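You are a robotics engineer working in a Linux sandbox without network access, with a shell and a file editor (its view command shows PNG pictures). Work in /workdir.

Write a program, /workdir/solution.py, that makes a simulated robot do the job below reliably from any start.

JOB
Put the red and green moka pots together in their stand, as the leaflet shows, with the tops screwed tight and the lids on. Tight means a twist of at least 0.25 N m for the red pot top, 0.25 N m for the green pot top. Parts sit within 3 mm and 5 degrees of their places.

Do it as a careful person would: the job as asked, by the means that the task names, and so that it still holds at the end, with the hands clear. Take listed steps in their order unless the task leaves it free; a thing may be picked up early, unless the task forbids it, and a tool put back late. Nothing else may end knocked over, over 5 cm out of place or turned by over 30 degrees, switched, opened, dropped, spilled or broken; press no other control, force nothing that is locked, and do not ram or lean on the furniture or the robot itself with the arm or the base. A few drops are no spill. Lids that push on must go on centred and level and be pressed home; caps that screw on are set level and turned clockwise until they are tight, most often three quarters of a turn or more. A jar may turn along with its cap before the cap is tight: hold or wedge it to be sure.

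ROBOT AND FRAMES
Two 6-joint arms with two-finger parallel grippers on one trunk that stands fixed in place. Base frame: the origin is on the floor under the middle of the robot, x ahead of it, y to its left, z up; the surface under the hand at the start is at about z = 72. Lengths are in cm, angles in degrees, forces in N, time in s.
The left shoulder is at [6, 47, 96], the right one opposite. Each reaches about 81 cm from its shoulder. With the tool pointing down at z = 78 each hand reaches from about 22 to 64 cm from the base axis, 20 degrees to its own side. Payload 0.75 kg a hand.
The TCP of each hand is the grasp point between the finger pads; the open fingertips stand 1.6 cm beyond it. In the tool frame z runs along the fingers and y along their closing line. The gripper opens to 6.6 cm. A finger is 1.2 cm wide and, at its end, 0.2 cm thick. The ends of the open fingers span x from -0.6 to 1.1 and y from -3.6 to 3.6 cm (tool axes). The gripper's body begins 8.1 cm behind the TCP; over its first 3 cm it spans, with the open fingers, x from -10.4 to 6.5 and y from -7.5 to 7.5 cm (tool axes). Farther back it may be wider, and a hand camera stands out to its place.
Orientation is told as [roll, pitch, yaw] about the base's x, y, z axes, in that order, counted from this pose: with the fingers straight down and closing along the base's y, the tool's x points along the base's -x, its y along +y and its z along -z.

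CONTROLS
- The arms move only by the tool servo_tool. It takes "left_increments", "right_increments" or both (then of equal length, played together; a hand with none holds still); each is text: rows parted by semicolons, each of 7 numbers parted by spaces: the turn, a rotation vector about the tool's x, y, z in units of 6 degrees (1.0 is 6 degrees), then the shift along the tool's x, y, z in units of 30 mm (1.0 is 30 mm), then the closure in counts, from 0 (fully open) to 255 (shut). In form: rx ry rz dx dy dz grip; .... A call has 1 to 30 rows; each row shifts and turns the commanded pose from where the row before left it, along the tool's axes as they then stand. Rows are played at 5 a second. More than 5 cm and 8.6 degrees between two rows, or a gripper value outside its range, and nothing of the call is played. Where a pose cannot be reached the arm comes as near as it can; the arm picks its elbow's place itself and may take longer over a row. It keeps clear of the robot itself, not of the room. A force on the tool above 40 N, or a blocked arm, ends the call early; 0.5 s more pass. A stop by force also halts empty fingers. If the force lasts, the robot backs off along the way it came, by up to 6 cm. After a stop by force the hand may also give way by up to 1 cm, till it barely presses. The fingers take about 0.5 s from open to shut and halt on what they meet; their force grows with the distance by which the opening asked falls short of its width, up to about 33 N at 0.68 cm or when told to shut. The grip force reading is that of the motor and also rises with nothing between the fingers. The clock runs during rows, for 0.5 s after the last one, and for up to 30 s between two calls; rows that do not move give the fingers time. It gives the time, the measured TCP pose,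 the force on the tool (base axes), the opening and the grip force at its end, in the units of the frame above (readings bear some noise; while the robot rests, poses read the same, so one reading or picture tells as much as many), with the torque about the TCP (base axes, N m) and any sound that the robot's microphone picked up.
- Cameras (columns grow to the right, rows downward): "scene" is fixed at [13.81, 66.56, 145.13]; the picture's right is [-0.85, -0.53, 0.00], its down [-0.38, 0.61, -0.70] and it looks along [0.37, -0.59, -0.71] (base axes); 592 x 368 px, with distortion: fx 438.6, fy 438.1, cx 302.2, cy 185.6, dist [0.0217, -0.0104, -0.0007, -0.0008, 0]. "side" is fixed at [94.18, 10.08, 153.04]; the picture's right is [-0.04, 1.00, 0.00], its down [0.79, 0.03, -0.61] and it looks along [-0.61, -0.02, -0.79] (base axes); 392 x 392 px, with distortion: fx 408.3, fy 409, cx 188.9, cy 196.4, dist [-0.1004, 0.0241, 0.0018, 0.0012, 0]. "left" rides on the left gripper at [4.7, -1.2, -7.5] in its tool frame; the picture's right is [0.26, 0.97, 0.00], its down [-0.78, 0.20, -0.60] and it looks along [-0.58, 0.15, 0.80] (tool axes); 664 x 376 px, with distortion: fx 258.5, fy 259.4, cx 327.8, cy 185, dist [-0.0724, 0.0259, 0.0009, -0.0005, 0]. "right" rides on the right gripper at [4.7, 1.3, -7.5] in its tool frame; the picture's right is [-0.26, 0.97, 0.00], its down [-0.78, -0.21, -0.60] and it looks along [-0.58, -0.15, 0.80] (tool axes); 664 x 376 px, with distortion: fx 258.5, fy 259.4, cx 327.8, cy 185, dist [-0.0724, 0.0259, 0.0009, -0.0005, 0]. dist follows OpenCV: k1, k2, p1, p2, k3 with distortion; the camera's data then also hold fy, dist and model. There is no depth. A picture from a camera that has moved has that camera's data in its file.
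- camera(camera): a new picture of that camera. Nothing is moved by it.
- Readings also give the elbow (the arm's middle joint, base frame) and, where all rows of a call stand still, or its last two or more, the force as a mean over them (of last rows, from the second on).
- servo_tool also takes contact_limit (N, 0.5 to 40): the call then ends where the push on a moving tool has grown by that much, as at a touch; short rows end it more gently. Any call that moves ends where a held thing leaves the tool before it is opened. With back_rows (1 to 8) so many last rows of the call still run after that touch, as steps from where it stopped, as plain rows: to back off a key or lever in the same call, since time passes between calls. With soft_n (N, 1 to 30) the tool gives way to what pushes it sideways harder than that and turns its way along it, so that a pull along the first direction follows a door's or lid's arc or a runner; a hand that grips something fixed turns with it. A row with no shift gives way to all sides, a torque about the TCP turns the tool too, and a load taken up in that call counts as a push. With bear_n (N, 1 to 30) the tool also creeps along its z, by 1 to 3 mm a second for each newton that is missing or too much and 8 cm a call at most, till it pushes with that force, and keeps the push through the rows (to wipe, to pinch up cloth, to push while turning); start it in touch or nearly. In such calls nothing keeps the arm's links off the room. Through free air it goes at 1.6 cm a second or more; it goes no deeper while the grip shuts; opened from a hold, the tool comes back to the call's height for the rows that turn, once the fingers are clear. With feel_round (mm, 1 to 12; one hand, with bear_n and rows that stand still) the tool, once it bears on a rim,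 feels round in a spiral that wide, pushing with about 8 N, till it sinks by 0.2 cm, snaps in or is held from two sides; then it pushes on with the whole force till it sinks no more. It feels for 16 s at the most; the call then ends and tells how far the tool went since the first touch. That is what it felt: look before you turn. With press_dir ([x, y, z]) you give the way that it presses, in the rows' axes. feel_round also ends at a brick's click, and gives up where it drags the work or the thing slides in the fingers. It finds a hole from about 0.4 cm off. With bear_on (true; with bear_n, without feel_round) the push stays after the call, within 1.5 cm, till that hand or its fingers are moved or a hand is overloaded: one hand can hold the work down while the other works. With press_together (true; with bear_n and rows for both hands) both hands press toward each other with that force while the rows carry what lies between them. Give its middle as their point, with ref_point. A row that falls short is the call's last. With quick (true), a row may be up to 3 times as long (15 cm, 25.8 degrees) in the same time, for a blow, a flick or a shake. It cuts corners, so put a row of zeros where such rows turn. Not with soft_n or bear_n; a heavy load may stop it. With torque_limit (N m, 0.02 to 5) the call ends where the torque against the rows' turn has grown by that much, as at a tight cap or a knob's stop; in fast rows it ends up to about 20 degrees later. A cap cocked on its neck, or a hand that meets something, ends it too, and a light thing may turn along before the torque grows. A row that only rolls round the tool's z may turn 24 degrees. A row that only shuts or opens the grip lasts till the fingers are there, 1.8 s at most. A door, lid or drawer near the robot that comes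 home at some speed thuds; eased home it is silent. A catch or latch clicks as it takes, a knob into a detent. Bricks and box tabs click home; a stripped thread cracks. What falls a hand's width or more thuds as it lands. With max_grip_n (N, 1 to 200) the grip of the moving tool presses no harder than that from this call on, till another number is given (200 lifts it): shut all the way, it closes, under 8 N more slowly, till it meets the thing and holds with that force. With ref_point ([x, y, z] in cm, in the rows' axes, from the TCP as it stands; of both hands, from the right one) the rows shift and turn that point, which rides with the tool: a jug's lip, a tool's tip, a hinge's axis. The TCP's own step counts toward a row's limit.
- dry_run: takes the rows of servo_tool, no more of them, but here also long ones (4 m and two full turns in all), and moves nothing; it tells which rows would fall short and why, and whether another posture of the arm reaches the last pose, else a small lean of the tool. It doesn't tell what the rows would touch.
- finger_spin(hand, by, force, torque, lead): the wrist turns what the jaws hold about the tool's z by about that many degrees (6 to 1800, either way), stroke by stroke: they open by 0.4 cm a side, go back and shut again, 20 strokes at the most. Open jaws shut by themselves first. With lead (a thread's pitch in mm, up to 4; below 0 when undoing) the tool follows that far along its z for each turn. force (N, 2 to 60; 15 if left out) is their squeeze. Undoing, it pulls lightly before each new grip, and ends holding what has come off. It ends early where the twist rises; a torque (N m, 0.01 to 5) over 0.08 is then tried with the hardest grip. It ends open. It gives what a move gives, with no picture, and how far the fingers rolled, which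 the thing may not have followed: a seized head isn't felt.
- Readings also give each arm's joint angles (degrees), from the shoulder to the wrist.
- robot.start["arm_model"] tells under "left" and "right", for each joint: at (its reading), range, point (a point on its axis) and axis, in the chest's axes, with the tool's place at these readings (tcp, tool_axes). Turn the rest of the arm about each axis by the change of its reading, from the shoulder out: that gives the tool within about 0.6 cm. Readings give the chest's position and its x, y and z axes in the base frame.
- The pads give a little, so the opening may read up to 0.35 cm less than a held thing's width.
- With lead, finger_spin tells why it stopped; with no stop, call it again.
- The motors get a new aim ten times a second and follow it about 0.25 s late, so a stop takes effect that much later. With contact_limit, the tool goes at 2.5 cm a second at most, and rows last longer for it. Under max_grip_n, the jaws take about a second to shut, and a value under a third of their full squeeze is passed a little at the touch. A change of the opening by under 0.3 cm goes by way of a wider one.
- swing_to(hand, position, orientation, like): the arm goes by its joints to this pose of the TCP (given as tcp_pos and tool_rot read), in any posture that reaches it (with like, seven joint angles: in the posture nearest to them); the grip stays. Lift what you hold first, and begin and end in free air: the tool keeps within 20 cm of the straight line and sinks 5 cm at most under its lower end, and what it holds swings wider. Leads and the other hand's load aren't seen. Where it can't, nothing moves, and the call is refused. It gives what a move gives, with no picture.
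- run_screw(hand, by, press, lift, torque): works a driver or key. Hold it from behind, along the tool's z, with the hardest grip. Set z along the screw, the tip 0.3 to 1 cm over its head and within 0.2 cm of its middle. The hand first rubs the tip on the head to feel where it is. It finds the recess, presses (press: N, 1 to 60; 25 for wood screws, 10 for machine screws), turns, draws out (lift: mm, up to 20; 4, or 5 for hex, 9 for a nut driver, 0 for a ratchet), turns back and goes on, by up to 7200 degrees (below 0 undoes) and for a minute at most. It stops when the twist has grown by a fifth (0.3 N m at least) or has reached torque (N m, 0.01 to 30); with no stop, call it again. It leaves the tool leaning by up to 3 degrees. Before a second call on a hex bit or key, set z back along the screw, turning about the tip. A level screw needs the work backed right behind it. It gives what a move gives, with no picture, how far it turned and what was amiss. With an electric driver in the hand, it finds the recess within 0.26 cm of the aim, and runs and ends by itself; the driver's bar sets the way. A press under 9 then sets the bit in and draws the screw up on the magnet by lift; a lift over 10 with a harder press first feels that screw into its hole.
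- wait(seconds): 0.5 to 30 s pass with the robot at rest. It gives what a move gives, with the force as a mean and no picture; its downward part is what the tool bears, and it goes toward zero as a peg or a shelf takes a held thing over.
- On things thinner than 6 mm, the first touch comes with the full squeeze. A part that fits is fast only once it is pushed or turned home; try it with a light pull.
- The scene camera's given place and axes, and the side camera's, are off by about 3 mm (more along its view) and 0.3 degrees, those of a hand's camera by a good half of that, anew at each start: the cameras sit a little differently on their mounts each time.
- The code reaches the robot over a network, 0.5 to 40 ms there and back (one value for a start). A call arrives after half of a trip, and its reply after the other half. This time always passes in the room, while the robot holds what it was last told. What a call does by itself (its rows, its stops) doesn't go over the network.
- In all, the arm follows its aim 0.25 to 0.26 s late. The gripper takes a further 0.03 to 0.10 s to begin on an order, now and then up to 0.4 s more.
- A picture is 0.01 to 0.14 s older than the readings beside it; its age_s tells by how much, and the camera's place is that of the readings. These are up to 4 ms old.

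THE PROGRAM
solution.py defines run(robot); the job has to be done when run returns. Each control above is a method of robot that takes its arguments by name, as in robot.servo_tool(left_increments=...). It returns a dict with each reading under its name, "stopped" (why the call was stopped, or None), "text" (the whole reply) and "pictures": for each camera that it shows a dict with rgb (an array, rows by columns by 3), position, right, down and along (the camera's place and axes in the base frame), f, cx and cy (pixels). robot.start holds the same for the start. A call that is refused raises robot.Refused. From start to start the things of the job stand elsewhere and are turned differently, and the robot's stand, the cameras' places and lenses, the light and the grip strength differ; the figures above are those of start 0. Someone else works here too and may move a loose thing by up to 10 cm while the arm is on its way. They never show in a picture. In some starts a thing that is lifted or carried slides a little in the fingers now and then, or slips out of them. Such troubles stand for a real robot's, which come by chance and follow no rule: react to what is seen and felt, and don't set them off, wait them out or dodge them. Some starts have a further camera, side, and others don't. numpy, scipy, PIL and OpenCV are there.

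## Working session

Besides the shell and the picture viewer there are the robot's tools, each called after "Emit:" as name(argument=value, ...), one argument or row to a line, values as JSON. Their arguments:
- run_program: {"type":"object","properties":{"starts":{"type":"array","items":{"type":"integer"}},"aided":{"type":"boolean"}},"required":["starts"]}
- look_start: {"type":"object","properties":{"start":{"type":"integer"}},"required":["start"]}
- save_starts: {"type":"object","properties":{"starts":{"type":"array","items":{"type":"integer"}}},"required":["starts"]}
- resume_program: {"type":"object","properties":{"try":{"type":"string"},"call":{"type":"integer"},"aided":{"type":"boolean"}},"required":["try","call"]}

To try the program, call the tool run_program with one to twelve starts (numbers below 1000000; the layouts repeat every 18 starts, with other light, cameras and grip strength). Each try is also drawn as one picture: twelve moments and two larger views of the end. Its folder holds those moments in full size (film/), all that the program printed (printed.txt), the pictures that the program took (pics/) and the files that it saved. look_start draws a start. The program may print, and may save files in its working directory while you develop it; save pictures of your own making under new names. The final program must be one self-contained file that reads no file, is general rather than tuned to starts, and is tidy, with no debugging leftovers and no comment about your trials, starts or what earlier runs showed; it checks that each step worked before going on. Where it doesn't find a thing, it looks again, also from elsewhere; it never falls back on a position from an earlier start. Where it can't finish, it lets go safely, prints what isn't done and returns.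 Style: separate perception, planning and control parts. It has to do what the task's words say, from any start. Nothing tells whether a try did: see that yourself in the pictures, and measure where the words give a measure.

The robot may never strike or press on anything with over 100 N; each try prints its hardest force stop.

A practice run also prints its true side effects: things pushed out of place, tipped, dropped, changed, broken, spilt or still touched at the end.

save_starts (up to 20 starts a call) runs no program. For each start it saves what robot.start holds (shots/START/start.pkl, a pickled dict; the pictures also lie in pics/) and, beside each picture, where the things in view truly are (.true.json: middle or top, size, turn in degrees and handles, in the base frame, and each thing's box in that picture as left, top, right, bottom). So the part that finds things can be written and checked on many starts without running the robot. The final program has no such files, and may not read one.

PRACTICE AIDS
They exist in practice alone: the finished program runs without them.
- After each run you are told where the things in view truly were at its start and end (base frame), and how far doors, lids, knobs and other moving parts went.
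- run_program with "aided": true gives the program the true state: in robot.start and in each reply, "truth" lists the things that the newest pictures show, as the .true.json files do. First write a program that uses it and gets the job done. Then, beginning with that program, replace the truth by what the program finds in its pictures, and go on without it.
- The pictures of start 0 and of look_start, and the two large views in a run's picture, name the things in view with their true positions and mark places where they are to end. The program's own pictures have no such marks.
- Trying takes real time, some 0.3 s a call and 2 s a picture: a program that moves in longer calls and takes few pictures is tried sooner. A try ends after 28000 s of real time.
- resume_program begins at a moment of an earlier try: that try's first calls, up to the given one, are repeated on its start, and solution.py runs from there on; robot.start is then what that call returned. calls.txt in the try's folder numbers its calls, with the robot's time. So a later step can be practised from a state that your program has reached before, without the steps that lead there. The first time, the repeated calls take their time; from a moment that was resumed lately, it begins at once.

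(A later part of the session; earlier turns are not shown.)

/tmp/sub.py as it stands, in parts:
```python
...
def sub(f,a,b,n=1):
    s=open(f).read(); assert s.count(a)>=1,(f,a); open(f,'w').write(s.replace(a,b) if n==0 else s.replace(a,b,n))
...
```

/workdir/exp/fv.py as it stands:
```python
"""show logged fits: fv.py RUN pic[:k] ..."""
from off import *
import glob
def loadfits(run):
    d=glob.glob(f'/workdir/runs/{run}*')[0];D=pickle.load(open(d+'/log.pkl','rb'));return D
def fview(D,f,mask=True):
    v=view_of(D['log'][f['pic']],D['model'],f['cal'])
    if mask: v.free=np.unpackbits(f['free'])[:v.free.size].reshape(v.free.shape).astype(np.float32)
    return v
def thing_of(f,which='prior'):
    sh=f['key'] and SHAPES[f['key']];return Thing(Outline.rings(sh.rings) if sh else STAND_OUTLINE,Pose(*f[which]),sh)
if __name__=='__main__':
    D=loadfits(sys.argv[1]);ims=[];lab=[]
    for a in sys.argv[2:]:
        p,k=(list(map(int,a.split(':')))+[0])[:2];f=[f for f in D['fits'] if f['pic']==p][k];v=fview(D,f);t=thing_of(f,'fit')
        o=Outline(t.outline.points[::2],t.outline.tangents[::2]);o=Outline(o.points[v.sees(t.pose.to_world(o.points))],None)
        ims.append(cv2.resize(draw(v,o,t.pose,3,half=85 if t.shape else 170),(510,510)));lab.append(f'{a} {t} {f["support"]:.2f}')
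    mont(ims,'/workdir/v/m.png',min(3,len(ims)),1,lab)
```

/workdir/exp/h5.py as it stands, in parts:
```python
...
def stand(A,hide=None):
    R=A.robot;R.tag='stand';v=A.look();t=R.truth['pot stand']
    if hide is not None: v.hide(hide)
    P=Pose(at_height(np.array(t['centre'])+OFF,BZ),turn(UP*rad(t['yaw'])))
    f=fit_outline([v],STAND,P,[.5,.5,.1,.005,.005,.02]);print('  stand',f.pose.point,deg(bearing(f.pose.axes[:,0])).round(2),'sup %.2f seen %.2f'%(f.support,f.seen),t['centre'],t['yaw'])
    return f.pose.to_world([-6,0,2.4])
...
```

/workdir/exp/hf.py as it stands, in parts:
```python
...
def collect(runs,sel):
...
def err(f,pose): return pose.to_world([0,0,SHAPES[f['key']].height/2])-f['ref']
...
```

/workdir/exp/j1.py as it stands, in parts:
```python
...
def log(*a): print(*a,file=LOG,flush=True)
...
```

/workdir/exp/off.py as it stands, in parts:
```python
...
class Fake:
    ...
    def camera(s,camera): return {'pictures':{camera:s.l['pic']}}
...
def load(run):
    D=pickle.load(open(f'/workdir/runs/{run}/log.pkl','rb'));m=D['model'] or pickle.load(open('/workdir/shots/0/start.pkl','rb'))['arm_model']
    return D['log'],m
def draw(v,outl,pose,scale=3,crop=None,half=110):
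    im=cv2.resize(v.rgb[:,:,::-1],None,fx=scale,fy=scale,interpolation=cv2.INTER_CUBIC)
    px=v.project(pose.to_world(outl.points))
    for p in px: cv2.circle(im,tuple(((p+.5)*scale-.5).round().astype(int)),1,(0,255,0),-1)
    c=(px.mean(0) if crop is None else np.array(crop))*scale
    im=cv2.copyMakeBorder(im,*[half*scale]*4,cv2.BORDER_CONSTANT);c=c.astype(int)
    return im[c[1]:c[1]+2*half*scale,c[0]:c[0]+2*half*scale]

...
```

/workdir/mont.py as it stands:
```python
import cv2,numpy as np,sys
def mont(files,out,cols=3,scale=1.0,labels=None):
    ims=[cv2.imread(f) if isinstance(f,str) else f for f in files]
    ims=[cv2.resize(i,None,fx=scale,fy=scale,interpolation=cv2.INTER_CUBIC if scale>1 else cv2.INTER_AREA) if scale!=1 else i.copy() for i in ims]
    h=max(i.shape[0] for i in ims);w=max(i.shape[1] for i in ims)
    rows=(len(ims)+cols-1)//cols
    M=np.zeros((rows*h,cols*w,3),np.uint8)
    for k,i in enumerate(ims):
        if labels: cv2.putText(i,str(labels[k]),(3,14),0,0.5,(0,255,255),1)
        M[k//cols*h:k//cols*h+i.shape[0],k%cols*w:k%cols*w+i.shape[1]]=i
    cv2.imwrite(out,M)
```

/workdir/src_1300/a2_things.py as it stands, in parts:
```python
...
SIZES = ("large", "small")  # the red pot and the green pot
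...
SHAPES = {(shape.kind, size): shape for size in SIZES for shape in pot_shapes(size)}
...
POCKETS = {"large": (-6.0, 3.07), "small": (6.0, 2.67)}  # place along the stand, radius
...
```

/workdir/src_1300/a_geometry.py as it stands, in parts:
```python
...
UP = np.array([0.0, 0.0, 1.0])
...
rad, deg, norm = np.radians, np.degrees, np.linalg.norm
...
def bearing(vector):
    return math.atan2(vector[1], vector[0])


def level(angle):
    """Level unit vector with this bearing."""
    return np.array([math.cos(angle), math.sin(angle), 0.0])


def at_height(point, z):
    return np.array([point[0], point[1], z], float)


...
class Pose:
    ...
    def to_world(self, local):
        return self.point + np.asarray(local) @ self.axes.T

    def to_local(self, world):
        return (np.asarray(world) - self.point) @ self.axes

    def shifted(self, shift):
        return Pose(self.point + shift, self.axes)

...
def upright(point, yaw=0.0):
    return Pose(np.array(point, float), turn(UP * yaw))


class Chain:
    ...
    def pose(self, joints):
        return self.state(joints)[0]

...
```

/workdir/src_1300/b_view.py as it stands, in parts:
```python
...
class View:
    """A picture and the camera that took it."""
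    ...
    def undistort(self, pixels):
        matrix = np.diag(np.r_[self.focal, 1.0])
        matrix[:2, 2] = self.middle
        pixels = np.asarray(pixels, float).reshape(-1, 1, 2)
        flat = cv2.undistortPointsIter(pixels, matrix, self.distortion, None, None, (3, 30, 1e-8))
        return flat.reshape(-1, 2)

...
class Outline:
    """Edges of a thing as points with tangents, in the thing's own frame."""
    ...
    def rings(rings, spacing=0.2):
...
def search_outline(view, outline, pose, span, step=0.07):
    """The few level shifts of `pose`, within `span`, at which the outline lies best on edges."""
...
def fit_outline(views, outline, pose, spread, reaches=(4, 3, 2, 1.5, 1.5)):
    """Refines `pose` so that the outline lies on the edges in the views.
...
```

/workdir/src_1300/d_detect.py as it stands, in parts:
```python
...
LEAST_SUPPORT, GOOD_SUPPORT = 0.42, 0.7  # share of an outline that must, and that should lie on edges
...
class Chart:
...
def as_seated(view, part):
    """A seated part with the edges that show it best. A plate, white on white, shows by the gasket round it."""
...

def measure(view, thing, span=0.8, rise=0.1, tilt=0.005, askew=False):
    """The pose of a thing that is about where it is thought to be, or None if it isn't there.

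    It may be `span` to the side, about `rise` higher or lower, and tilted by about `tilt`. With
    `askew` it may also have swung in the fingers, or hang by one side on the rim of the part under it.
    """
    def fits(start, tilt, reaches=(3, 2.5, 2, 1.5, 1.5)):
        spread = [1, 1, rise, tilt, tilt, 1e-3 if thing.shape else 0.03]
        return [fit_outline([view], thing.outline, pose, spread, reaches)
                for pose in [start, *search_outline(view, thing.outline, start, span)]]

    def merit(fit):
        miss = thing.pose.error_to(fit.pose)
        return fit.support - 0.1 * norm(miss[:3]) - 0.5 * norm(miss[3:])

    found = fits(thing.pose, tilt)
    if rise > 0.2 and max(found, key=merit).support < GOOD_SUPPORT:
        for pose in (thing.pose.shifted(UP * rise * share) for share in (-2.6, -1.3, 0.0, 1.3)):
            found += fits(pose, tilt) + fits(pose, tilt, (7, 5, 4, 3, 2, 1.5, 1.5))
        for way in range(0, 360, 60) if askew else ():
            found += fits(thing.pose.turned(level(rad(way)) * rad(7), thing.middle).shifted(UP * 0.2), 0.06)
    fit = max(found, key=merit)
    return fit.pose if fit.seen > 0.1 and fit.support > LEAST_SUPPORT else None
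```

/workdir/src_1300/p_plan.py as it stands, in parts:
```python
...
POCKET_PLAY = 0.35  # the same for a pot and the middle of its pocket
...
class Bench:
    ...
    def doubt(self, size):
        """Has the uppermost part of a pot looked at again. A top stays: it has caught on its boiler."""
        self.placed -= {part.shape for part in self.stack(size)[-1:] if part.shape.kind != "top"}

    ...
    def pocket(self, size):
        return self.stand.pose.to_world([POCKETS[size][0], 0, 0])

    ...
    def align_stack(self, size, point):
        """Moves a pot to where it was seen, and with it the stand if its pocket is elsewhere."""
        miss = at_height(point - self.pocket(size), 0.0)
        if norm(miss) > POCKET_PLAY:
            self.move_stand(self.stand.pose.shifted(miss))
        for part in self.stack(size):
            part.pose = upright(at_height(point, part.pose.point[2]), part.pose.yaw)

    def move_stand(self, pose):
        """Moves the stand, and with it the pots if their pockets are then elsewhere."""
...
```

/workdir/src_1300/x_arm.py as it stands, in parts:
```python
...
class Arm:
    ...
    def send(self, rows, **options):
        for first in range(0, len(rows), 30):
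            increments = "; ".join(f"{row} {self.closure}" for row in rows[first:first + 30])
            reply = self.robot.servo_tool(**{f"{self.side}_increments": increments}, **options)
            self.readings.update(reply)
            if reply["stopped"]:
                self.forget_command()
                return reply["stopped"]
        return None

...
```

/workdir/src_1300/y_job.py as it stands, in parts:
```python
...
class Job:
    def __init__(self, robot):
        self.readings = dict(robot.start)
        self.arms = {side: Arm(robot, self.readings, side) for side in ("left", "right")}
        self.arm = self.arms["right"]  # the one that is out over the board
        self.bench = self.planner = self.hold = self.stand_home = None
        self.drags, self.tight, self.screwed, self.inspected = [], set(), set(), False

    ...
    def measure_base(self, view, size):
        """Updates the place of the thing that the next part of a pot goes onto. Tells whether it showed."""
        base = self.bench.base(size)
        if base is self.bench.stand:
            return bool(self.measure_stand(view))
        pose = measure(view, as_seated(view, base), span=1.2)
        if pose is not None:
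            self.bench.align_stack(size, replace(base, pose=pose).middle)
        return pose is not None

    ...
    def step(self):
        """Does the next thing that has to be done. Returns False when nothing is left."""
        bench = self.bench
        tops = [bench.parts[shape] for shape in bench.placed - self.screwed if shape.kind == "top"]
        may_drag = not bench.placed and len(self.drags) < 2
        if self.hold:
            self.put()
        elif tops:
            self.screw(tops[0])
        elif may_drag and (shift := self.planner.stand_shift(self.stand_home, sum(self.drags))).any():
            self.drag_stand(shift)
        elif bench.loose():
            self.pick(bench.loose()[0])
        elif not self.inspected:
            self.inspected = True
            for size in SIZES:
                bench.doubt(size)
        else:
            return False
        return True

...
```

View /workdir/v/m.png

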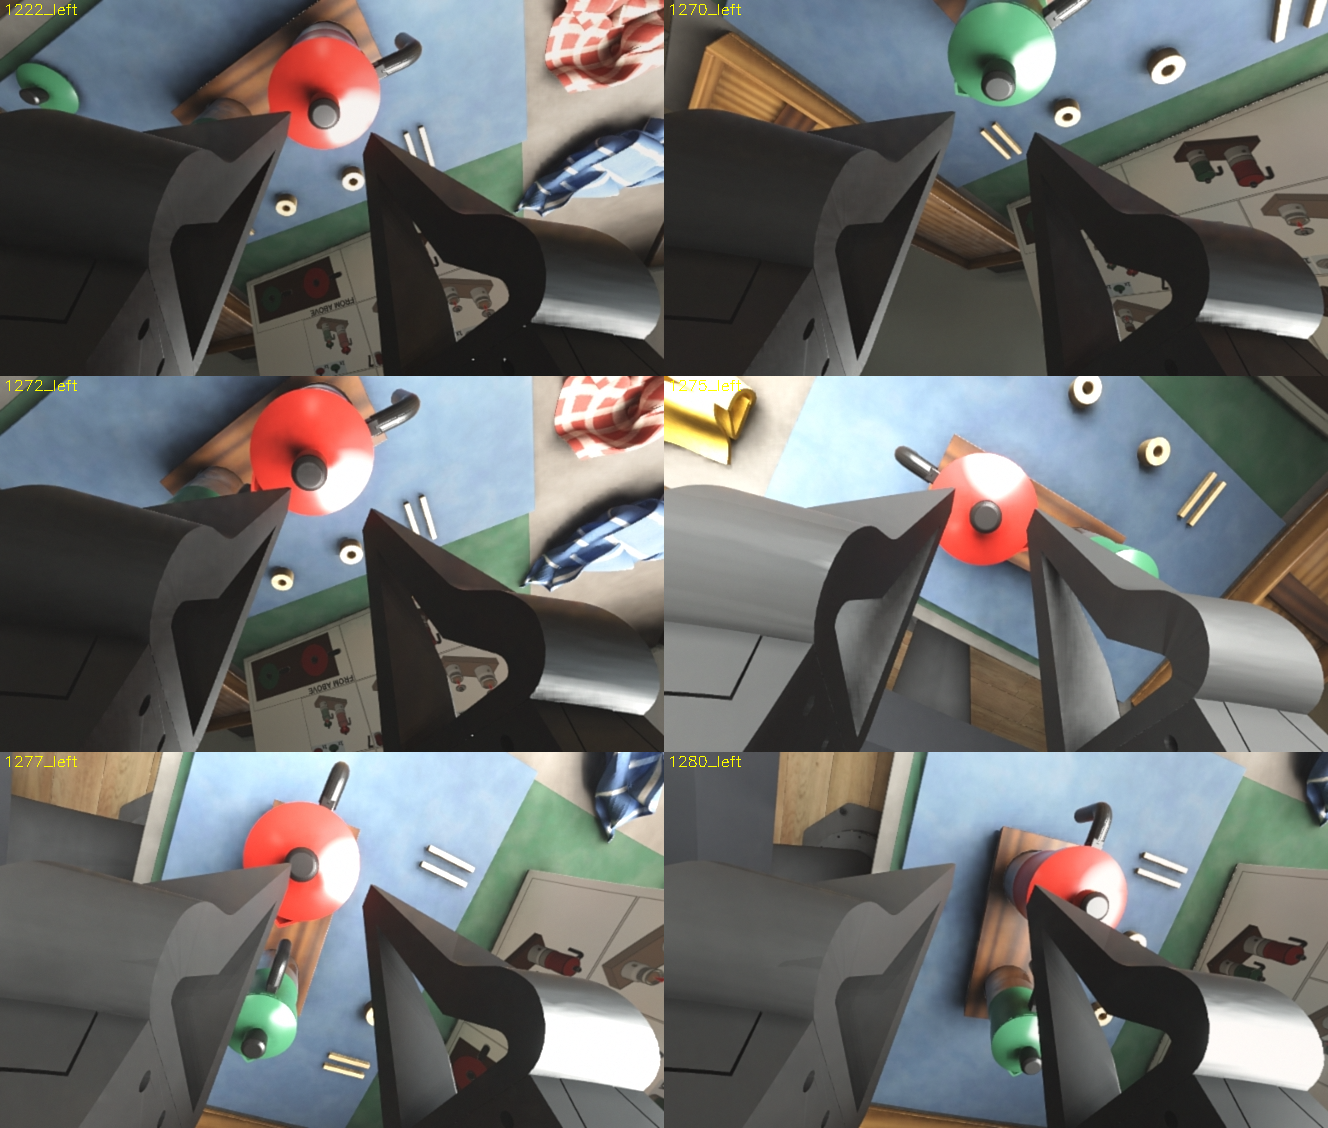

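```bash
cd /workdir/exp && cat > l1.py <<'E'
from off import *
import json
def V(run,i):
    j=json.load(open(f'/workdir/runs/{run}/pics/{i}.json'));j['rgb']=cv2.imread(f'/workdir/runs/{run}/pics/{i}.png')[:,:,::-1];return View(j)
if __name__=='__main__':
  ims=[]
  for i,key,px in (('1222_left',('lid','large'),(324,92)),('1272_left',('lid','large'),(312,78)),('1270_left',('lid','small'),(338,55)),('1275_left',('lid','large'),(320,130)),('1277_left',('lid','large'),(301,110))):
    v=V('032_start115',i);sh=SHAPES[key];o=Outline.rings(sh.rings);best=None
    for z in np.arange(-1.5,1.6,.25):
        ray=v.camera.axes@np.r_[v.undistort(px)[0],1];zz=73.2+sh.seat+z
        p=v.camera.point+ray*(zz+.8-v.camera.point[2])/ray[2]-UP*.8
        for q in search_outline(v,o,upright(p),.6):
            f=fit_outline([v],o,q,[1,1,.5,.05,.05,1e-3])
            if best is None or f.support>best.support: best=f
    print(i,best.pose.point,deg(best.pose.axes[:2,2]),best.support,'cam',v.camera.point, v.camera.to_local(best.pose.point));ims.append(draw(v,o,best.pose,3,half=85))
  mont(ims,'/workdir/v/m.png',3)
E
python3 l1.py; python3 - <<'E'
import sys;sys.path.insert(0,'/workdir/exp')
from fv import *
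for r in ('033_start115','031_start100','031_start103'):
    D=loadfits(r)
    for f in D['fits'][-2:]:
        v=fview(D,f);print(r,f['key'],v.camera.to_local(f['fit'][0]),v.camera.to_local(f['prior'][0]))
E
```

```text
1222_left [40.83 14.65 86.63] [0.47 2.29] 0.9035087719298246 cam [ 36.44  17.18 101.47] [-0.24 -5.2  14.79]
1272_left [40.85 14.65 86.62] [0.28 2.14] 0.8333333333333334 cam [ 37.77  17.39 100.58] [-0.82 -5.54 13.44]
1270_left [41.88  2.97 84.94] [1.08 2.5 ] 0.8229166666666666 cam [36.69  7.91 98.09] [ 0.49 -6.85 13.31]
1275_left [41.02 14.74 86.6 ] [-0.18  2.09] 0.6929824561403509 cam [ 41.85  17.06 101.82] [-0.56 -2.98 15.12]
1277_left [40.85 14.79 86.37] [ 1.76 -0.76] 0.7631578947368421 cam [ 40.73  15.55 101.42] [-1.45 -4.1  14.43]
033_start115 ('lid', 'large') [ 0.02 -4.6  14.13] [ 0.02 -4.69 14.21]
033_start115 ('lid', 'small') [ 0.06 -5.54 13.72] [ 0.08 -5.61 13.78]
031_start100 ('lid', 'large') [ 0.1  -4.52 13.57] [ 0.1  -4.53 13.58]
031_start100 ('lid', 'small') [ 0.1  -5.1  13.35] [ 0.12 -5.15 13.37]
031_start103 ('lid', 'large') [ 0.07 -4.94 14.58] [ 0.09 -5.   14.65]
031_start103 ('lid', 'small') [-0.26 -4.9  14.54] [-0.24 -4.98 14.59]
```

```bash
cd /workdir/exp && cat > st1.py <<'E'
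from fv import *
for d in sorted(glob.glob('/workdir/runs/03[013]*')):
    try: D=pickle.load(open(d+'/log.pkl','rb'))
    except Exception: continue
    tops=[f for f in D['fits'] if f['who']=='look_at_top']
    out=[]
    for size in SIZES:
        ids=[f['pic'] for f in tops if f['key'][1]==size]
        if not ids: continue
        P=[]
        for i in (ids[0],min(ids[-1]+1,len(D['log'])-1)):
            t=D['log'][i]['truth']['pot stand'];p=upright(t['centre'],rad(t['yaw']))
            T=D['log'][i]['truth'];P.append((np.array(T['large boiler']['centre'])[:2],np.array(T['small boiler']['centre'])[:2],t['yaw']))
        out.append(f"{size}: L {P[1][0]-P[0][0]} S {P[1][1]-P[0][1]} yaw {P[1][2]-P[0][2]:.0f}")
    print(d[-12:],' | '.join(out))
E
python3 st1.py
```

```text
031_start100 large: L [0.3 0.3] S [0.  0.3] yaw -1 | small: L [ 0.  -0.5] S [-0.2 -0.4] yaw 0
031_start101 large: L [0.  0.3] S [-0.2  0.4] yaw 0 | small: L [-0.1 -0.1] S [-0.3  0.1] yaw -2
031_start102 large: L [0.1 0.4] S [0.  0.3] yaw -1 | small: L [0.1 0.5] S [-0.1  0.6] yaw -1
031_start103 large: L [-1.4  0.1] S [-0.6  0. ] yaw 4 | small: L [0.1 0.6] S [-0.1  0.5] yaw -1
031_start104 large: L [0.2 0.4] S [0.2 0.2] yaw 0 | small: L [-0.2 -0.1] S [-0.1 -0.1] yaw 0
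031_start105 large: L [-0.4  0. ] S [-0.4  0. ] yaw 1 | small: L [0.2 0.3] S [0.2 0.4] yaw 0
031_start106 large: L [0.1 0.3] S [-0.1  0.3] yaw 0 | small: L [ 0.2 -0.4] S [ 0.  -0.4] yaw -2
031_start107 large: L [0.2 0.3] S [0.1 0.1] yaw 0 | small: L [0.2 0.3] S [0.2 0.5] yaw 0
031_start108 large: L [0.2 0.4] S [0.  0.2] yaw -1 | small: L [0.5 0.5] S [0.4 0.5] yaw 0
/031_start92 large: L [ 0.1 -0.3] S [ 0.2 -0.2] yaw 0 | small: L [0.3 0.6] S [0.9 0.6] yaw -3
033_start110 large: L [ 0.  -1.9] S [ 0.2 -1.6] yaw -1 | small: L [0.2 0.7] S [0.8 0.5] yaw -3
033_start112 large: L [-0.5 -0.2] S [-0.3 -0.2] yaw 1 | small: L [0.2 0.3] S [-0.1  0.5] yaw 0
033_start113 large: L [-0.6 -0.6] S [-0.4 -0.6] yaw 0 | small: L [0.3 0.1] S [0.2 0.1] yaw 0
033_start114 large: L [0.2 0. ] S [0.  0.2] yaw -1 | small: L [0.1 0.2] S [0.1 0.3] yaw 0
033_start115 large: L [0.2 0.3] S [0.  0.3] yaw -1 | small: L [0.2 0.3] S [0.  0.3] yaw -1
033_start117 large: L [0.2 0.3] S [0.  0.3] yaw -1 | small: L [0.3 0.3] S [0.5 0.5] yaw 1
033_start118 
033_start119 large: L [0.1 0.2] S [0.  0.2] yaw 0 | small: L [ 0.1 -0.5] S [ 0.  -0.4] yaw -2
```

```bash
cd /workdir && python3 - <<'E'
import sys;sys.path.insert(0,'exp')
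from sub import *
sub('src/p_plan.py','''        """Moves a pot to where it was seen, and with it the stand if its pocket is elsewhere."""
        miss = at_height(point - self.pocket(size), 0.0)
        if norm(miss) > POCKET_PLAY:
            self.move_stand(self.stand.pose.shifted(miss))
''','''        """Moves a pot to where it was seen. If its pocket is elsewhere, the stand has been dragged by that end."""
        if norm((point - self.pocket(size))[:2]) > POCKET_PLAY:
            along = POCKETS[size][0]
            yaw = bearing(along * (point - self.stand.pose.to_world([-2 * along, 0, 0])))
            self.move_stand(upright(point - along * level(yaw), yaw))
''')
sub('src/y_job.py','''        elif not self.inspected:
            self.inspected = True
            for size in SIZES:
                bench.doubt(size)
''','''        elif self.to_inspect:
            bench.doubt(self.to_inspect.pop())
''')
sub('src/y_job.py',"self.drags, self.tight, self.screwed, self.inspected = [], set(), set(), False","self.drags, self.tight, self.screwed, self.to_inspect = [], set(), set(), list(SIZES)")
sub('src/d_detect.py',"def measure(view, thing, span=0.8,","def measure(view, thing, span=1.2,")
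sub('src/y_job.py',", span=1.2","",0)
sub('src/d_detect.py','''    if rise > 0.2 and max(found, key=merit).support < GOOD_SUPPORT:
        for pose in (thing.pose.shifted(UP * rise * share) for share in (-2.6, -1.3, 0.0, 1.3)):
            found += fits(pose, tilt) + fits(pose, tilt, (7, 5, 4, 3, 2, 1.5, 1.5))
        for way in range(0, 360, 60) if askew else ():
''','''    if askew and max(found, key=merit).support < GOOD_SUPPORT:
        for pose in (thing.pose.shifted(UP * rise * share) for share in (-2.6, -1.3, 0.0)):
            found += fits(pose, tilt) + fits(pose, tilt, (7, 5, 4, 3, 2, 1.5, 1.5))
        for way in range(0, 360, 60):
''')
E
cd exp && cat > hf7.py <<'E'
from hf import *
import off
ALL=[];_f=off.fit_outline
def ff(*a,**k): ALL.append(_f(*a,**k));return ALL[-1]
off.fit_outline=ff
def one(f):
    k=dict(f['kw']);t=thing_of(f)
    if f['who']=='measure_hold': k['askew']=True
    if f['who']=='measure_base': t=as_seated(f['view'],t)
    ALL.clear();r=off.measure(f['view'],t,**k);x=next((x for x in ALL if x.pose is r),None) or max(ALL,key=lambda x:x.support)
    return (norm(err(f,x.pose)),x.support,deg(x.pose.tilt)-f['t']['tilt'],err(f,x.pose)[2])
def onei(i): return one(F[i])
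if __name__=='__main__':
    import multiprocessing as mp
    cv2.setNumThreads(1)
    F=collect(sys.argv[1:],lambda f:True)
    with mp.Pool() as P: out=P.map(onei,range(len(F)))
    E,S,T,Z=np.array(out).T
    print(len(F),'err med %.3f 90%% %.3f'%(np.median(E),np.quantile(E,.9)),'sup med %.2f'%np.median(S))
    for f,e,s,tt,z in zip(F,E,S,T,Z):
        if e>.25 or s<.5 or abs(tt)>2.5: print(f['run'],f['pic'],f['who'],f['key'],'e %.2f z %.2f s %.2f dt %.0f true t %s'%(e,z,s,tt,f['t']['tilt']))
E
nproc; time OMP_NUM_THREADS=1 python3 hf7.py 031 033
```

```text
2bash:  3374 Killed                     OMP_NUM_THREADS=1 python3 hf7.py 031 033

real	7m58.217s
user	0m3.735s
sys	3m9.565s
```

```bash
cd /workdir && grep -h -B9 "SETBACK.*didn't go in" runs/03[013]*/log.txt | cut -c1-210 | head -150
```

```text
    grasp [1.13 0.15 4.12] [-18.3   0.1]
  rise 5 [-0.22 -0.27  0.94] 
== step at call 146 t 188 real 232
  [30 #148] measure_hold/measure_hold small boiler [40.8   5.46 76.52] d [ 0.    0.   -0.01] tilt [-0.1  0.8] sup 0.83 seen 0.95  | true [40.1  5.1 76.5] off [0.7  0.36 0.02] t1 y-53.0
    grasp [1.13 0.15 4.14] [-17.8   0.1]
  [30 #148] measure_base/measure_stand stand [40.28  0.1  73.08] d [0.06 0.08 0.01] tilt [-0.1 -0. ] sup 0.78 seen 0.20  | true [39.5 -0.4 73.2] off [ 0.78  0.5  -0.12] t0 y85.0
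  settle True 3 [-0.02  0.01 -0.84] [ 0.28  0.04 -0.03]
  sink left 1.24 4 [-0.01 -0.01] p [40.73  5.82 79.49] F [2.0, 3.1, 8.4] M [-0.29, 0.18, -0.03] w 5.1 17.4
  rise 6 [-0.04 -0.03  0.92] 
!! SETBACK 1 the small boiler didn't go in | lost None
--
    grasp [0.41 0.09 1.83] [-17.7  -0.3]
  rise 3 [ 0.22 -0.09  1.13] 
== step at call 307 t 333 real 356
  [45 #309] measure_hold/measure_hold large gasket [ 37.1  -10.21  82.71] d [-0.03  0.04  0.04] tilt [-0.2 -1.2] sup 0.60 seen 0.85  | true [ 36.2 -10.6  82.6] off [0.9  0.39 0.11] t1 y-119.0
    grasp [0.44 0.08 1.78] [-18.3  -0.6]
  [45 #309] line_up/measure_base large funnel [39.97 -6.03 75.67] d [ 0.1  -0.05  0.1 ] tilt [-0.1  0.1] sup 0.75 seen 0.96  | true [39.1 -6.3 75.7] off [ 0.87  0.27 -0.03] t0 y139.0
  settle True 6 [-0.05  0.01 -1.43] [ 0.15  0.1  -0.15]
  sink left 0.90 8 [-0.11  0.15] p [39.93 -6.06 82.6 ] F [2.5, -4.2, 8.6] M [0.22, -0.04, 0.01] w 5.26 17.7
  rise 4 [-0.12  0.22  0.52] 
!! SETBACK 1 the large gasket didn't go in | lost None
--
    grasp [ 1.45 -0.04  5.23] [-15.2   0.6]
  rise 7 [-0.   -0.02  1.16] 
== step at call 707 t 742 real 778
  [67 #709] measure_hold/measure_hold small top [37.14  1.12 82.96] d [ 0.09 -0.03  0.06] tilt [-0.7 -0.1] sup 0.65 seen 0.62  | true [37.1  1.1 82.7] off [ 0.05 -0.01  0.26] t1 y-21.0
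    grasp [1.36 0.01 5.19] [-14.1   0.3]
  [67 #709] line_up/measure_base small plate [39.9   5.84 80.5 ] d [-0.04  0.18  0.  ] tilt [ 0. -0.] sup 0.42 seen 1.00  | true [40.3  5.7 80.4] off [-0.4   0.14  0.1 ] t0 y-78.0
  settle True 3 [ 0.02  0.05 -1.82] [-0.48 -0.19 -0.03]
  sink left 1.99 5 [-0.13 -0.01] p [40.04  5.79 86.1 ] F [2.4, -3.0, 7.3] M [0.23, 0.09, 0.05] w 5.19 28.1
  rise 7 [0.06 0.01 1.42] 
!! SETBACK 1 the small top didn't go in | lost None
--
    grasp [-0.06  0.06  1.51] [-1.  0.]
  rise 3 [ 0.01 -0.03  0.68] 
== step at call 352 t 370 real 377
  [50 #354] measure_hold/measure_hold large gasket [41.76 10.69 82.9 ] d [-0.    0.01 -0.02] tilt [-0.4 -1.2] sup 0.70 seen 0.85  | true [41.9 10.  82.6] off [-0.14  0.69  0.3 ] t1 y-116.0
    grasp [-0.05  0.07  1.53] [-1.3 -0.4]
  [50 #354] line_up/measure_base large funnel [42.34 16.05 75.8 ] d [-0.35 -0.16  0.07] tilt [ 0. -0.] sup 0.43 seen 0.99  | true [42.8 15.6 75.7] off [-0.46  0.45  0.1 ] t0 y-101.0
  settle True 9 [ 0.05  0.02 -1.4 ] [-0.11 -0.05  0.06]
  sink left 1.15 8 [-0.05  0.03] p [42.29 16.04 82.71] F [5.3, -4.6, 8.8] M [0.28, 0.16, 0.01] w 5.2 15.5
  rise 3 [-0.19  0.19  0.43] 
!! SETBACK 1 the large gasket didn't go in | lost None
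--
    grasp [2.43 0.14 5.16] [-23.   -0.2]
  rise 6 [-0.17 -0.18  1.1 ] 
== step at call 810 t 822 real 829
  [77 #812] measure_hold/measure_hold small top [35.95  7.72 82.26] d [ 0.04  0.08 -0.01] tilt [0.7 1. ] sup 0.83 seen 0.66  | true [36.1  7.4 82. ] off [-0.13  0.35  0.26] t1 y-140.0
    grasp [2.35 0.15 5.2 ] [-22.6  -0.5]
  [77 #812] line_up/measure_base small plate [42.73  4.44 80.44] d [-0.56 -0.22  0.01] tilt [ 0. -0.] sup 0.45 seen 1.00  | true [43.1  3.8 80.4] off [-0.37  0.64  0.04] t0 y-97.0
  settle False 10 [-0.2  -0.11 -1.38] [ 0.2   0.14 -0.13]
  sink left 1.96 3 [-0.11 -0.03] p [43.01  4.53 86.35] F [11.2, 13.9, 8.3] M [-0.32, -0.1, 0.05] w 5.22 32.3
  rise 7 [-0.04  0.06  1.3 ] 
!! SETBACK 1 the small top didn't go in | lost None
--
    grasp [-0.02  0.01  1.67] [-6.4 -0.3]
  rise 4 [-0.04  0.08  0.88] 
== step at call 384 t 376 real 248
  [48 #386] measure_hold/measure_hold large gasket [39.08  7.39 82.95] d [ 0.01  0.06 -0.02] tilt [-0.8  0.1] sup 0.65 seen 0.84  | true [39.3  7.2 83. ] off [-0.22  0.19 -0.05] t1 y60.0
    grasp [0.02 0.05 1.68] [-6.1 -0.2]
  [48 #386] line_up/measure_base large funnel [40.31 13.28 75.58] d [0.09 0.03 0.01] tilt [ 0. -0.] sup 0.68 seen 1.00  | true [40.5 13.  75.7] off [-0.19  0.28 -0.12] t0 y156.0
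  settle False 10 [-0.03  0.1  -1.67] [ 0.17  0.12 -0.08]
  sink left 1.01 13 [-0.01 -0.07] p [40.18 13.43 82.55] F [3.3, -3.9, 9.3] M [0.14, 0.32, -0.09] w 5.24 16.7
  rise 3 [-0.06  0.11  0.51] 
!! SETBACK 1 the large gasket didn't go in | lost None
--
  [68 #737] line_up/measure_base small plate [39.72  6.4  80.62] d [ 0.59 -0.32  0.01] tilt [-0.  0.] sup 0.36 seen 1.00 NONE | true [40.1  6.2 80.4] off [-0.38  0.2   0.22] t0 y-75.0
!! SETBACK 1 the small plate isn't where it was | lost stand
== step at call 746 t 748 real 557
  [74 #748] measure_hold/measure_hold small top [37.58  2.36 83.27] d [ 0.   -0.02 -0.01] tilt [ 0.2 -0.4] sup 0.49 seen 0.67  | true [37.4  2.2 83.1] off [0.21 0.13 0.17] t2 y140.0
    grasp [1.18 0.04 5.47] [-14.9   0.4]
  [74 #748] line_up/measure_base small plate [40.11  6.65 80.56] d [ 0.07 -0.09 -0.05] tilt [ 0. -0.] sup 0.86 seen 1.00  | true [40.1  6.2 80.4] off [0.01 0.45 0.16] t0 y-75.0
  settle True 2 [-0.    0.03 -1.82] [-0.22 -0.27 -0.05]
  sink left 1.78 5 [-0.16  0.11] p [40.    6.73 86.23] F [-0.8, -0.3, 8.5] M [0.26, 0.21, 0.01] w 5.2 29.1
  rise 7 [-0.01 -0.04  1.77] 
!! SETBACK 2 the small top didn't go in | lost None
--
    grasp [-0.01  0.04  1.77] [-0.2  0.1]
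  rise 3 [ 0.08 -0.1   0.92] 
== step at call 426 t 470 real 286
  [82 #428] measure_hold/measure_hold small gasket [39.    1.04 81.84] d [-0.01  0.   -0.03] tilt [-0.2 -0.7] sup 0.68 seen 0.82  | true [38.2  0.7 82. ] off [ 0.8   0.34 -0.16] t1 y73.0
    grasp [0.   0.04 1.8 ] [-0.5 -0.1]
  [82 #428] line_up/measure_base small funnel [40.96  6.15 75.53] d [-0.02  0.02  0.04] tilt [ 0. -0.] sup 0.72 seen 1.00  | true [40.2  5.8 75.7] off [ 0.76  0.35 -0.17] t0 y-74.0
  settle True 3 [ 0.02 -0.02 -1.69] [ 0.14 -0.06  0.06]
  sink left 1.04 13 [-0.05  0.07] p [40.97  6.07 81.83] F [2.5, -2.1, 7.9] M [0.22, 0.21, -0.01] w 4.42 15.6
  rise 3 [-0.17  0.08  0.52] 
!! SETBACK 1 the small gasket didn't go in | lost None
--
    grasp [ 0.75 -0.01  4.17] [-15.    0.1]
  rise 4 [-0.08 -0.15  0.85] 
== step at call 151 t 180 real 126
  [30 #153] measure_hold/measure_hold small boiler [40.61  5.08 76.5 ] d [-0.02 -0.   -0.02] tilt [0.4 0.9] sup 0.94 seen 0.91  | true [40.   4.9 76.5] off [ 0.61  0.18 -0.  ] t1 y-54.0
    grasp [0.77 0.   4.19] [-14.8   0.1]
  [30 #153] measure_base/measure_stand stand [40.47 -0.52 73.02] d [ 0.04 -0.01 -0.02] tilt [0. 0.] sup 1.00 seen 0.15  | true [39.8 -0.8 73.2] off [ 0.67  0.28 -0.18] t0 y86.0
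  settle True 4 [-0.01  0.02 -1.12] [ 0.17 -0.03 -0.06]
  sink left 1.09 8 [0.03 0.04] p [40.69  5.14 79.28] F [-9.4, -13.0, 9.3] M [-0.19, 0.11, -0.03] w 5.11 16.1
  rise 6 [ 0.04 -0.06  1.15] 
!! SETBACK 1 the small boiler didn't go in | lost None
--
    grasp [ 0.19 -0.03  1.91] [-17.2  -0.8]
  rise 4 [0.02 0.   0.99] 
== step at call 346 t 354 real 232
  [45 #348] measure_hold/measure_hold large gasket [ 35.97 -10.91  82.65] d [0.02 0.01 0.08] tilt [ 0.2 -0.3] sup 0.68 seen 0.85  | true [ 35.2 -11.2  82.6] off [0.77 0.29 0.05] t1 y-80.0
    grasp [ 0.17 -0.01  1.84] [-17.4  -0.9]
  [45 #348] line_up/measure_base large funnel [40.26 -6.5  75.62] d [0.09 0.06 0.08] tilt [-0.   0.1] sup 0.83 seen 1.00  | true [39.4 -6.8 75.7] off [ 0.86  0.3  -0.08] t0 y135.0
  settle True 6 [-0.01  0.02 -1.16] [-0.09 -0.21 -0.07]
  sink left 0.98 7 [-0.07  0.03] p [40.14 -6.18 82.63] F [5.4, -6.7, 7.9] M [0.21, 0.15, -0.04] w 5.27 15.8
  rise 4 [-0.04  0.1   0.62] 
!! SETBACK 1 the large gasket didn't go in | lost None
== step at call 366 t 374 real 250
  [46 #368] measure_hold/measure_hold large gasket [ 37.18 -10.09  82.56] d [-0.22  0.2  -0.06] tilt [0.1 0.7] sup 0.63 seen 0.85  | true [ 36.6 -10.6  82.2] off [0.58 0.51 0.36] t5 y-80.0
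    grasp [ 0.46 -0.09  1.82] [-16.7  -0.3]
  [46 #368] line_up/measure_base large funnel [40.26 -6.46 75.59] d [0.01 0.04 0.05] tilt [-0.   0.1] sup 0.70 seen 0.82  | true [39.4 -6.7 75.7] off [ 0.86  0.24 -0.11] t0 y134.0
  settle True 5 [-0.02 -0.01 -0.98] [-0.24 -0.18 -0.09]
  sink left 1.08 8 [-0.06  0.07] p [40.36 -6.39 82.79] F [3.0, -6.3, 7.5] M [0.22, 0.26, -0.05] w 5.27 16.3
  rise 4 [-0.1   0.16  0.31] 
!! SETBACK 2 the large gasket didn't go in | lost None
--
    grasp [-0.27  0.06  5.46] [-0.2  0.3]
  rise 4 [-0.15  0.19  0.88] 
== step at call 137 t 157 real 114
  [28 #139] measure_hold/measure_hold large boiler [41.47 17.42 77.72] d [ 0.06 -0.12  0.13] tilt [-1.9  1.7] sup 0.61 seen 0.88  | true [41.6 17.3 77.2] off [-0.13  0.12  0.52] t5 y28.0
    grasp [-0.4   0.01  5.33] [3.  0.5]
  [28 #139] measure_base/measure_stand stand [40.45 12.19 73.3 ] d [ 0.03 -0.    0.02] tilt [-0. -0.] sup 0.95 seen 0.30  | true [40.5 12.  73.2] off [-0.05  0.19  0.1 ] t0 y-90.0
  settle False 10 [-0.14  0.11 -1.92] [ 0.05  0.25 -0.08]
  sink left 1.15 10 [ 0.1  -0.03] p [40.16 18.25 80.68] F [-2.6, 1.5, 9.0] M [0.23, 0.25, -0.05] w 5.91 17.0
  rise 5 [-0.19  0.14  1.31] 
!! SETBACK 2 the large boiler didn't go in | lost None
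```

```bash
cd /workdir && grep -c "slipped" runs/0[23]*/printed.txt | grep -v ":0" && grep -H "slipped" runs/0[23]*/printed.txt | sed 's/printed.txt//' | cut -c1-120; free -g | head -2
```

```text
runs/025_start39/printed.txt:4
runs/025_start52/printed.txt:1
runs/026_start52/printed.txt:1
runs/028_start74/printed.txt:2
runs/029_start87/printed.txt:1
runs/031_start100/printed.txt:1
runs/032_start114/printed.txt:1
runs/032_start117/printed.txt:1
runs/032_start119/printed.txt:1
runs/033_start113/printed.txt:1
runs/033_start117/printed.txt:1
runs/033_start118/printed.txt:1
runs/025_start39/:Setback: the small top slipped out of the fingers
runs/025_start39/:Setback: the small top slipped out of the fingers
runs/025_start39/:Setback: the small top slipped out of the fingers
runs/025_start39/:Setback: the small top slipped out of the fingers
runs/025_start52/:Setback: the small top slipped out of the fingers
runs/026_start52/:Setback: the small top slipped out of the fingers
runs/028_start74/:Setback: the large boiler slipped in the fingers
runs/028_start74/:Setback: the large boiler slipped in the fingers
runs/029_start87/:Setback: the large boiler slipped in the fingers
runs/031_start100/:Setback: the large top slipped in the fingers
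runs/032_start114/:Setback: the large boiler slipped in the fingers
runs/032_start117/:Setback: the large boiler slipped in the fingers
runs/032_start119/:Setback: the large top slipped in the fingers
runs/033_start113/:Setback: the small boiler slipped in the fingers
runs/033_start117/:Setback: the small top slipped in the fingers
runs/033_start118/:Setback: the large funnel slipped in the fingers
               total        used        free      shared  buff/cache   available
Mem:               3           0           3           0           0           3
```

```bash
cd /workdir && grep -l "left the tool" runs/0[23]*/trace.txt | while read f; do echo "== $f"; grep -B2 "left the tool" $f | sed -e 's/servo_tool //' -e 's/ M \[[^]]*\]//' -e 's/rot \[[^]]*\]//' | cut -c1-170; done | head -120
```

```text
== runs/025_start39/trace.txt
5240 left rows 1 {} p [27.93, 0.41, 79.37]  F [2.9, -6.3, -6.4] w 5.23 32.9 []
5241 left rows 1 {} p [27.92, 0.43, 79.82]  F [1.2, -4.3, -6.3] w 5.23 32.9 []
5242 left rows 6 {} p [27.76, 0.9, 82.33]  F [-1.4, 2.6, -0.2] w 0.0 25.3 ['stopped in row 6 (left hand): the held thing left the tool; the commanded pose is now the meas
--
7566 left rows 1 {} p [27.79, 0.49, 79.41]  F [2.3, -1.2, -5.8] w 5.21 32.8 []
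7567 left rows 1 {} p [27.87, 0.33, 80.05]  F [3.1, -5.2, -6.6] w 5.21 32.5 []
7568 left rows 6 {} p [27.75, 0.43, 81.75]  F [-0.9, 0.8, 0.1] w 0.01 26.1 ['stopped in row 6 (left hand): the held thing left the tool; the commanded pose is now the mea
--
10013 left rows 1 {} p [27.94, 0.4, 79.19]  F [5.0, -9.0, -6.6] w 5.18 33.0 []
10014 left rows 1 {} p [27.82, 0.53, 79.58]  F [3.9, -7.0, -5.7] w 5.18 33.0 []
10015 left rows 6 {} p [27.48, 0.56, 81.69]  F [-1.2, 1.5, -0.1] w 0.0 25.7 ['stopped in row 6 (left hand): the held thing left the tool; the commanded pose is now the me
== runs/026_start52/trace.txt
128 left rows 1 {} p [41.95, 6.41, 79.36]  F [-1.6, 1.4, -6.9] w 5.23 33.1 []
129 left rows 1 {} p [42.09, 6.27, 80.01]  F [4.8, -5.1, -7.6] w 5.23 33.3 []
130 left rows 13 {} p [44.69, 18.02, 88.11]  F [-9.9, 7.4, -1.4] w 0.0 25.7 ['stopped in row 12 (left hand): the held thing left the tool; the commanded pose is now the m
== runs/028_start74/trace.txt
99 left rows 1 {} p [35.06, 16.03, 78.56]  F [3.0, -3.9, -7.8] w 5.95 20.1 []
100 left rows 1 {} p [35.02, 16.05, 79.03]  F [2.3, -2.9, -8.6] w 5.95 19.3 []
101 left rows 20 {} p [39.55, -4.85, 84.97]  F [-4.3, 7.6, -3.4] w 2.15 0.1 ['stopped in row 18 (left hand): the held thing left the tool; the commanded pose is now the m
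== runs/031_start100/trace.txt
487 left rows 1 {} p [39.84, 33.08, 80.22]  F [5.2, -2.1, -7.5] w 6.09 22.1 []
488 left rows 1 {} p [39.66, 33.14, 80.55]  F [-0.6, 0.9, -7.9] w 6.09 22.1 []
489 left rows 16 {} p [39.54, 32.97, 89.93]  F [7.1, -3.1, -0.9] w 0.0 17.6 ['stopped in row 9 (left hand): the held thing left the tool; the commanded pose is now the me
== runs/033_start113/trace.txt
148 left rows 1 {} p [33.76, -6.76, 77.99]  F [6.1, -12.9, -5.0] w 5.08 18.9 []
149 left rows 1 {} p [33.82, -6.85, 78.41]  F [5.5, -11.6, -6.5] w 5.08 19.0 []
150 left rows 17 {} p [38.36, -2.35, 87.49]  F [-10.2, 13.8, -1.8] w 1.34 0.1 ['stopped in row 10 (left hand): the held thing left the tool; the commanded pose is now the
== runs/033_start117/trace.txt
795 right rows 1 {} p [45.41, -10.09, 78.78]  F [2.5, 2.7, -5.9] w 5.18 33.7 []
796 right rows 1 {} p [45.48, -9.85, 79.34]  F [-0.1, 0.2, -7.1] w 5.18 32.9 []
797 right rows 18 {} p [45.35, -9.32, 90.21]  F [8.0, 8.6, 1.2] w 0.01 23.7 ['stopped in row 10 (right hand): the held thing left the tool; the commanded pose is now the 
== runs/033_start118/trace.txt
184 left rows 1 {} p [53.56, 9.79, 79.97]  F [2.8, -3.1, -5.3] w 4.7 13.0 []
185 left rows 1 {} p [53.69, 9.76, 80.71]  F [12.4, -7.8, -3.8] w 4.81 0.0 []
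186 left rows 1 {} p [53.68, 9.73, 81.24]  F [-4.5, 4.8, -0.9] w 1.89 0.0 ['stopped in row 1 (left hand): the held thing left the tool; the commanded pose is now the meas
```

```bash
cd /workdir && ls runs/028_start74 runs/028_start74/pics | grep -v json | sort -n | tr '\n' ' ' | cut -c1-1500; echo; ls runs/033_start118/pics | grep png | sort -n | tail -60 | head -20 | tr '\n' ' '; grep -A12 "SETBACK" runs/028_start74/log.txt | cut -c1-180 | head -40; cat exp/pv.py; df -h /workdir | tail -1
```

```text
cal.pkl calls.txt film.png log.txt printed.txt runs/028_start74: solution.py states.pkl trace.txt 

157_left.png 192_left.png 195_left.png 207_left.png 215_left.png 217_left.png 220_left.png 223_left.png 225_left.png 228_left.png 229_left.png 231_left.png 233_left.png 235_left.png 239_left.png 241_left.png 243_left.png 246_left.png 248_left.png 250_left.png !! SETBACK 1 the large boiler isn't where it was | lost large boiler
== step at call 80 t 142 real 455
pick large boiler left lean 15 yaw -47->-57 cost 2.2 spot None
  [30 #82] step/pick large boiler [35.53 15.44 73.07] d [ 0.01 -0.05  0.02] tilt [0.2 0.3] sup 0.91 seen 1.00  | true [34.8 15.1 73.2] off [ 0.73  0.34 -0.13] t0 y-90.0
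  settle True 1 [-0.04 -0.06 -3.86] [ 0.06 -0.04 -0.08]
  sink left 0.04 11 [ 0.09 -0.15] p [35.28 15.78 78.24] F [-4.3, 4.2, 3.7] M [0.02, 0.07, 0.01] w 6.6 0.1
  grip (0.0, 20) p [35.31 15.7  78.21] F [-4.3, 4.3, 1.9] M [-0.08, -0.29, -0.03] w 5.95 20.1 
  [31 #97] measure_hold/measure_hold large boiler [35.55 15.42 73.11] d [ 0.02 -0.01  0.04] tilt [0.5 0.2] sup 0.84 seen 0.84  | true [34.8 15.1 73.2] off [ 0.75  0.32 -0.09] t0 y-
    grasp [ 0.97 -0.01  5.03] [-15.    0.5]
  rise 3 [0.01 0.01 0.69] 
== step at call 100 t 179 real 496
!! SETBACK 2 the large boiler slipped in the fingers | lost large boiler
!! SETBACK 3 the large boiler slipped in the fingers | lost large boiler
"""show logged pictures: pv.py RUN ids"""
from fv import *
D=loadfits(sys.argv[1]);ids=list(map(int,sys.argv[2:]))
mont([D['log'][i]['pic']['rgb'][:,:,::-1].copy() for i in ids],'/workdir/v/m.png',2,1,ids)
/dev/vda        252G  4.7G   77G   6% /ls: cannot access 'runs/028_start74/pics': No such file or directory
```

```bash
cd /workdir && grep -A30 "SETBACK 1" runs/033_start118/log.txt | cut -c1-190 | head -24; ls runs/033_start118/film; cd exp && python3 - <<'E'
from fv import *
D=loadfits('033_start118')
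for i,l in enumerate(D['log']):
    if 185<l['n']<215: print(i,l['n'],l['truth']['large filled funnel'])
E
```

```text
!! SETBACK 1 the large funnel slipped in the fingers | lost large funnel
== step at call 197 t 211 real 144
pick large funnel left lean 9 yaw -40->-40 cost 0.4 spot None
  [37 #199] step/pick large funnel [51.73  8.35 72.03] d [ 0.19 -0.01 -0.03] tilt [0.3 0. ] sup 0.18 seen 1.00 NONE | true [52.2  8.6 71.7] off [-0.47 -0.25  0.33] t40 y52.0
!! SETBACK 2 the large funnel isn't where it was | lost large funnel
== step at call 209 t 233 real 154
pick large funnel left lean 9 yaw -40->-40 cost 0.4 spot None
  [43 #211] step/pick large funnel [52.16  8.35 72.06] d [ 0.63  0.   -0.  ] tilt [-0.3  0.2] sup 0.22 seen 1.00 NONE | true [52.2  8.6 71.7] off [-0.04 -0.25  0.36] t40 y52.0
!! SETBACK 3 the large funnel isn't where it was | lost large funnel
00_0s.png
01_23s.png
02_39s.png
03_63s.png
04_93s.png
05_112s.png
06_142s.png
07_169s.png
08_216s.png
09_277s.png
10_330s.png
11_392s.png
32 188 {'name': 'large filled funnel', 'centre': [52.2, 8.6, 75.5], 'size': [4.8, 4.8, 5.3], 'yaw': 52.0, 'tilt': 40, 'foot_top_z': [71.7, 79.4]}
33 190 {'name': 'large filled funnel', 'centre': [52.2, 8.6, 75.5], 'size': [4.8, 4.8, 5.3], 'yaw': 52.0, 'tilt': 40, 'foot_top_z': [71.7, 79.4]}
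34 192 {'name': 'large filled funnel', 'centre': [52.2, 8.6, 75.5], 'size': [4.8, 4.8, 5.3], 'yaw': 52.0, 'tilt': 40, 'foot_top_z': [71.7, 79.4]}
35 195 {'name': 'large filled funnel', 'centre': [52.2, 8.6, 75.5], 'size': [4.8, 4.8, 5.3], 'yaw': 52.0, 'tilt': 40, 'foot_top_z': [71.7, 79.4]}
36 197 {'name': 'large filled funnel', 'centre': [52.2, 8.6, 75.5], 'size': [4.8, 4.8, 5.3], 'yaw': 52.0, 'tilt': 40, 'foot_top_z': [71.7, 79.4]}
37 199 {'name': 'large filled funnel', 'centre': [52.2, 8.6, 75.5], 'size': [4.8, 4.8, 5.3], 'yaw': 52.0, 'tilt': 40, 'foot_top_z': [71.7, 79.4]}
38 200 {'name': 'large filled funnel', 'centre': [52.2, 8.6, 75.5], 'size': [4.8, 4.8, 5.3], 'yaw': 52.0, 'tilt': 40, 'foot_top_z': [71.7, 79.4]}
39 202 {'name': 'large filled funnel', 'centre': [52.2, 8.6, 75.5], 'size': [4.8, 4.8, 5.3], 'yaw': 52.0, 'tilt': 40, 'foot_top_z': [71.7, 79.4]}
40 204 {'name': 'large filled funnel', 'centre': [52.2, 8.6, 75.5], 'size': [4.8, 4.8, 5.3], 'yaw': 52.0, 'tilt': 40, 'foot_top_z': [71.7, 79.4]}
41 206 {'name': 'large filled funnel', 'centre': [52.2, 8.6, 75.5], 'size': [4.8, 4.8, 5.3], 'yaw': 52.0, 'tilt': 40, 'foot_top_z': [71.7, 79.4]}
42 209 {'name': 'large filled funnel', 'centre': [52.2, 8.6, 75.5], 'size': [4.8, 4.8, 5.3], 'yaw': 52.0, 'tilt': 40, 'foot_top_z': [71.7, 79.4]}
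43 211 {'name': 'large filled funnel', 'centre': [52.2, 8.6, 75.5], 'size': [4.8, 4.8, 5.3], 'yaw': 52.0, 'tilt': 40, 'foot_top_z': [71.7, 79.4]}
44 213 {'name': 'large filled funnel', 'centre': [52.2, 8.6, 75.5], 'size': [4.8, 4.8, 5.3], 'yaw': 52.0, 'tilt': 40, 'foot_top_z': [71.7, 79.4]}
```

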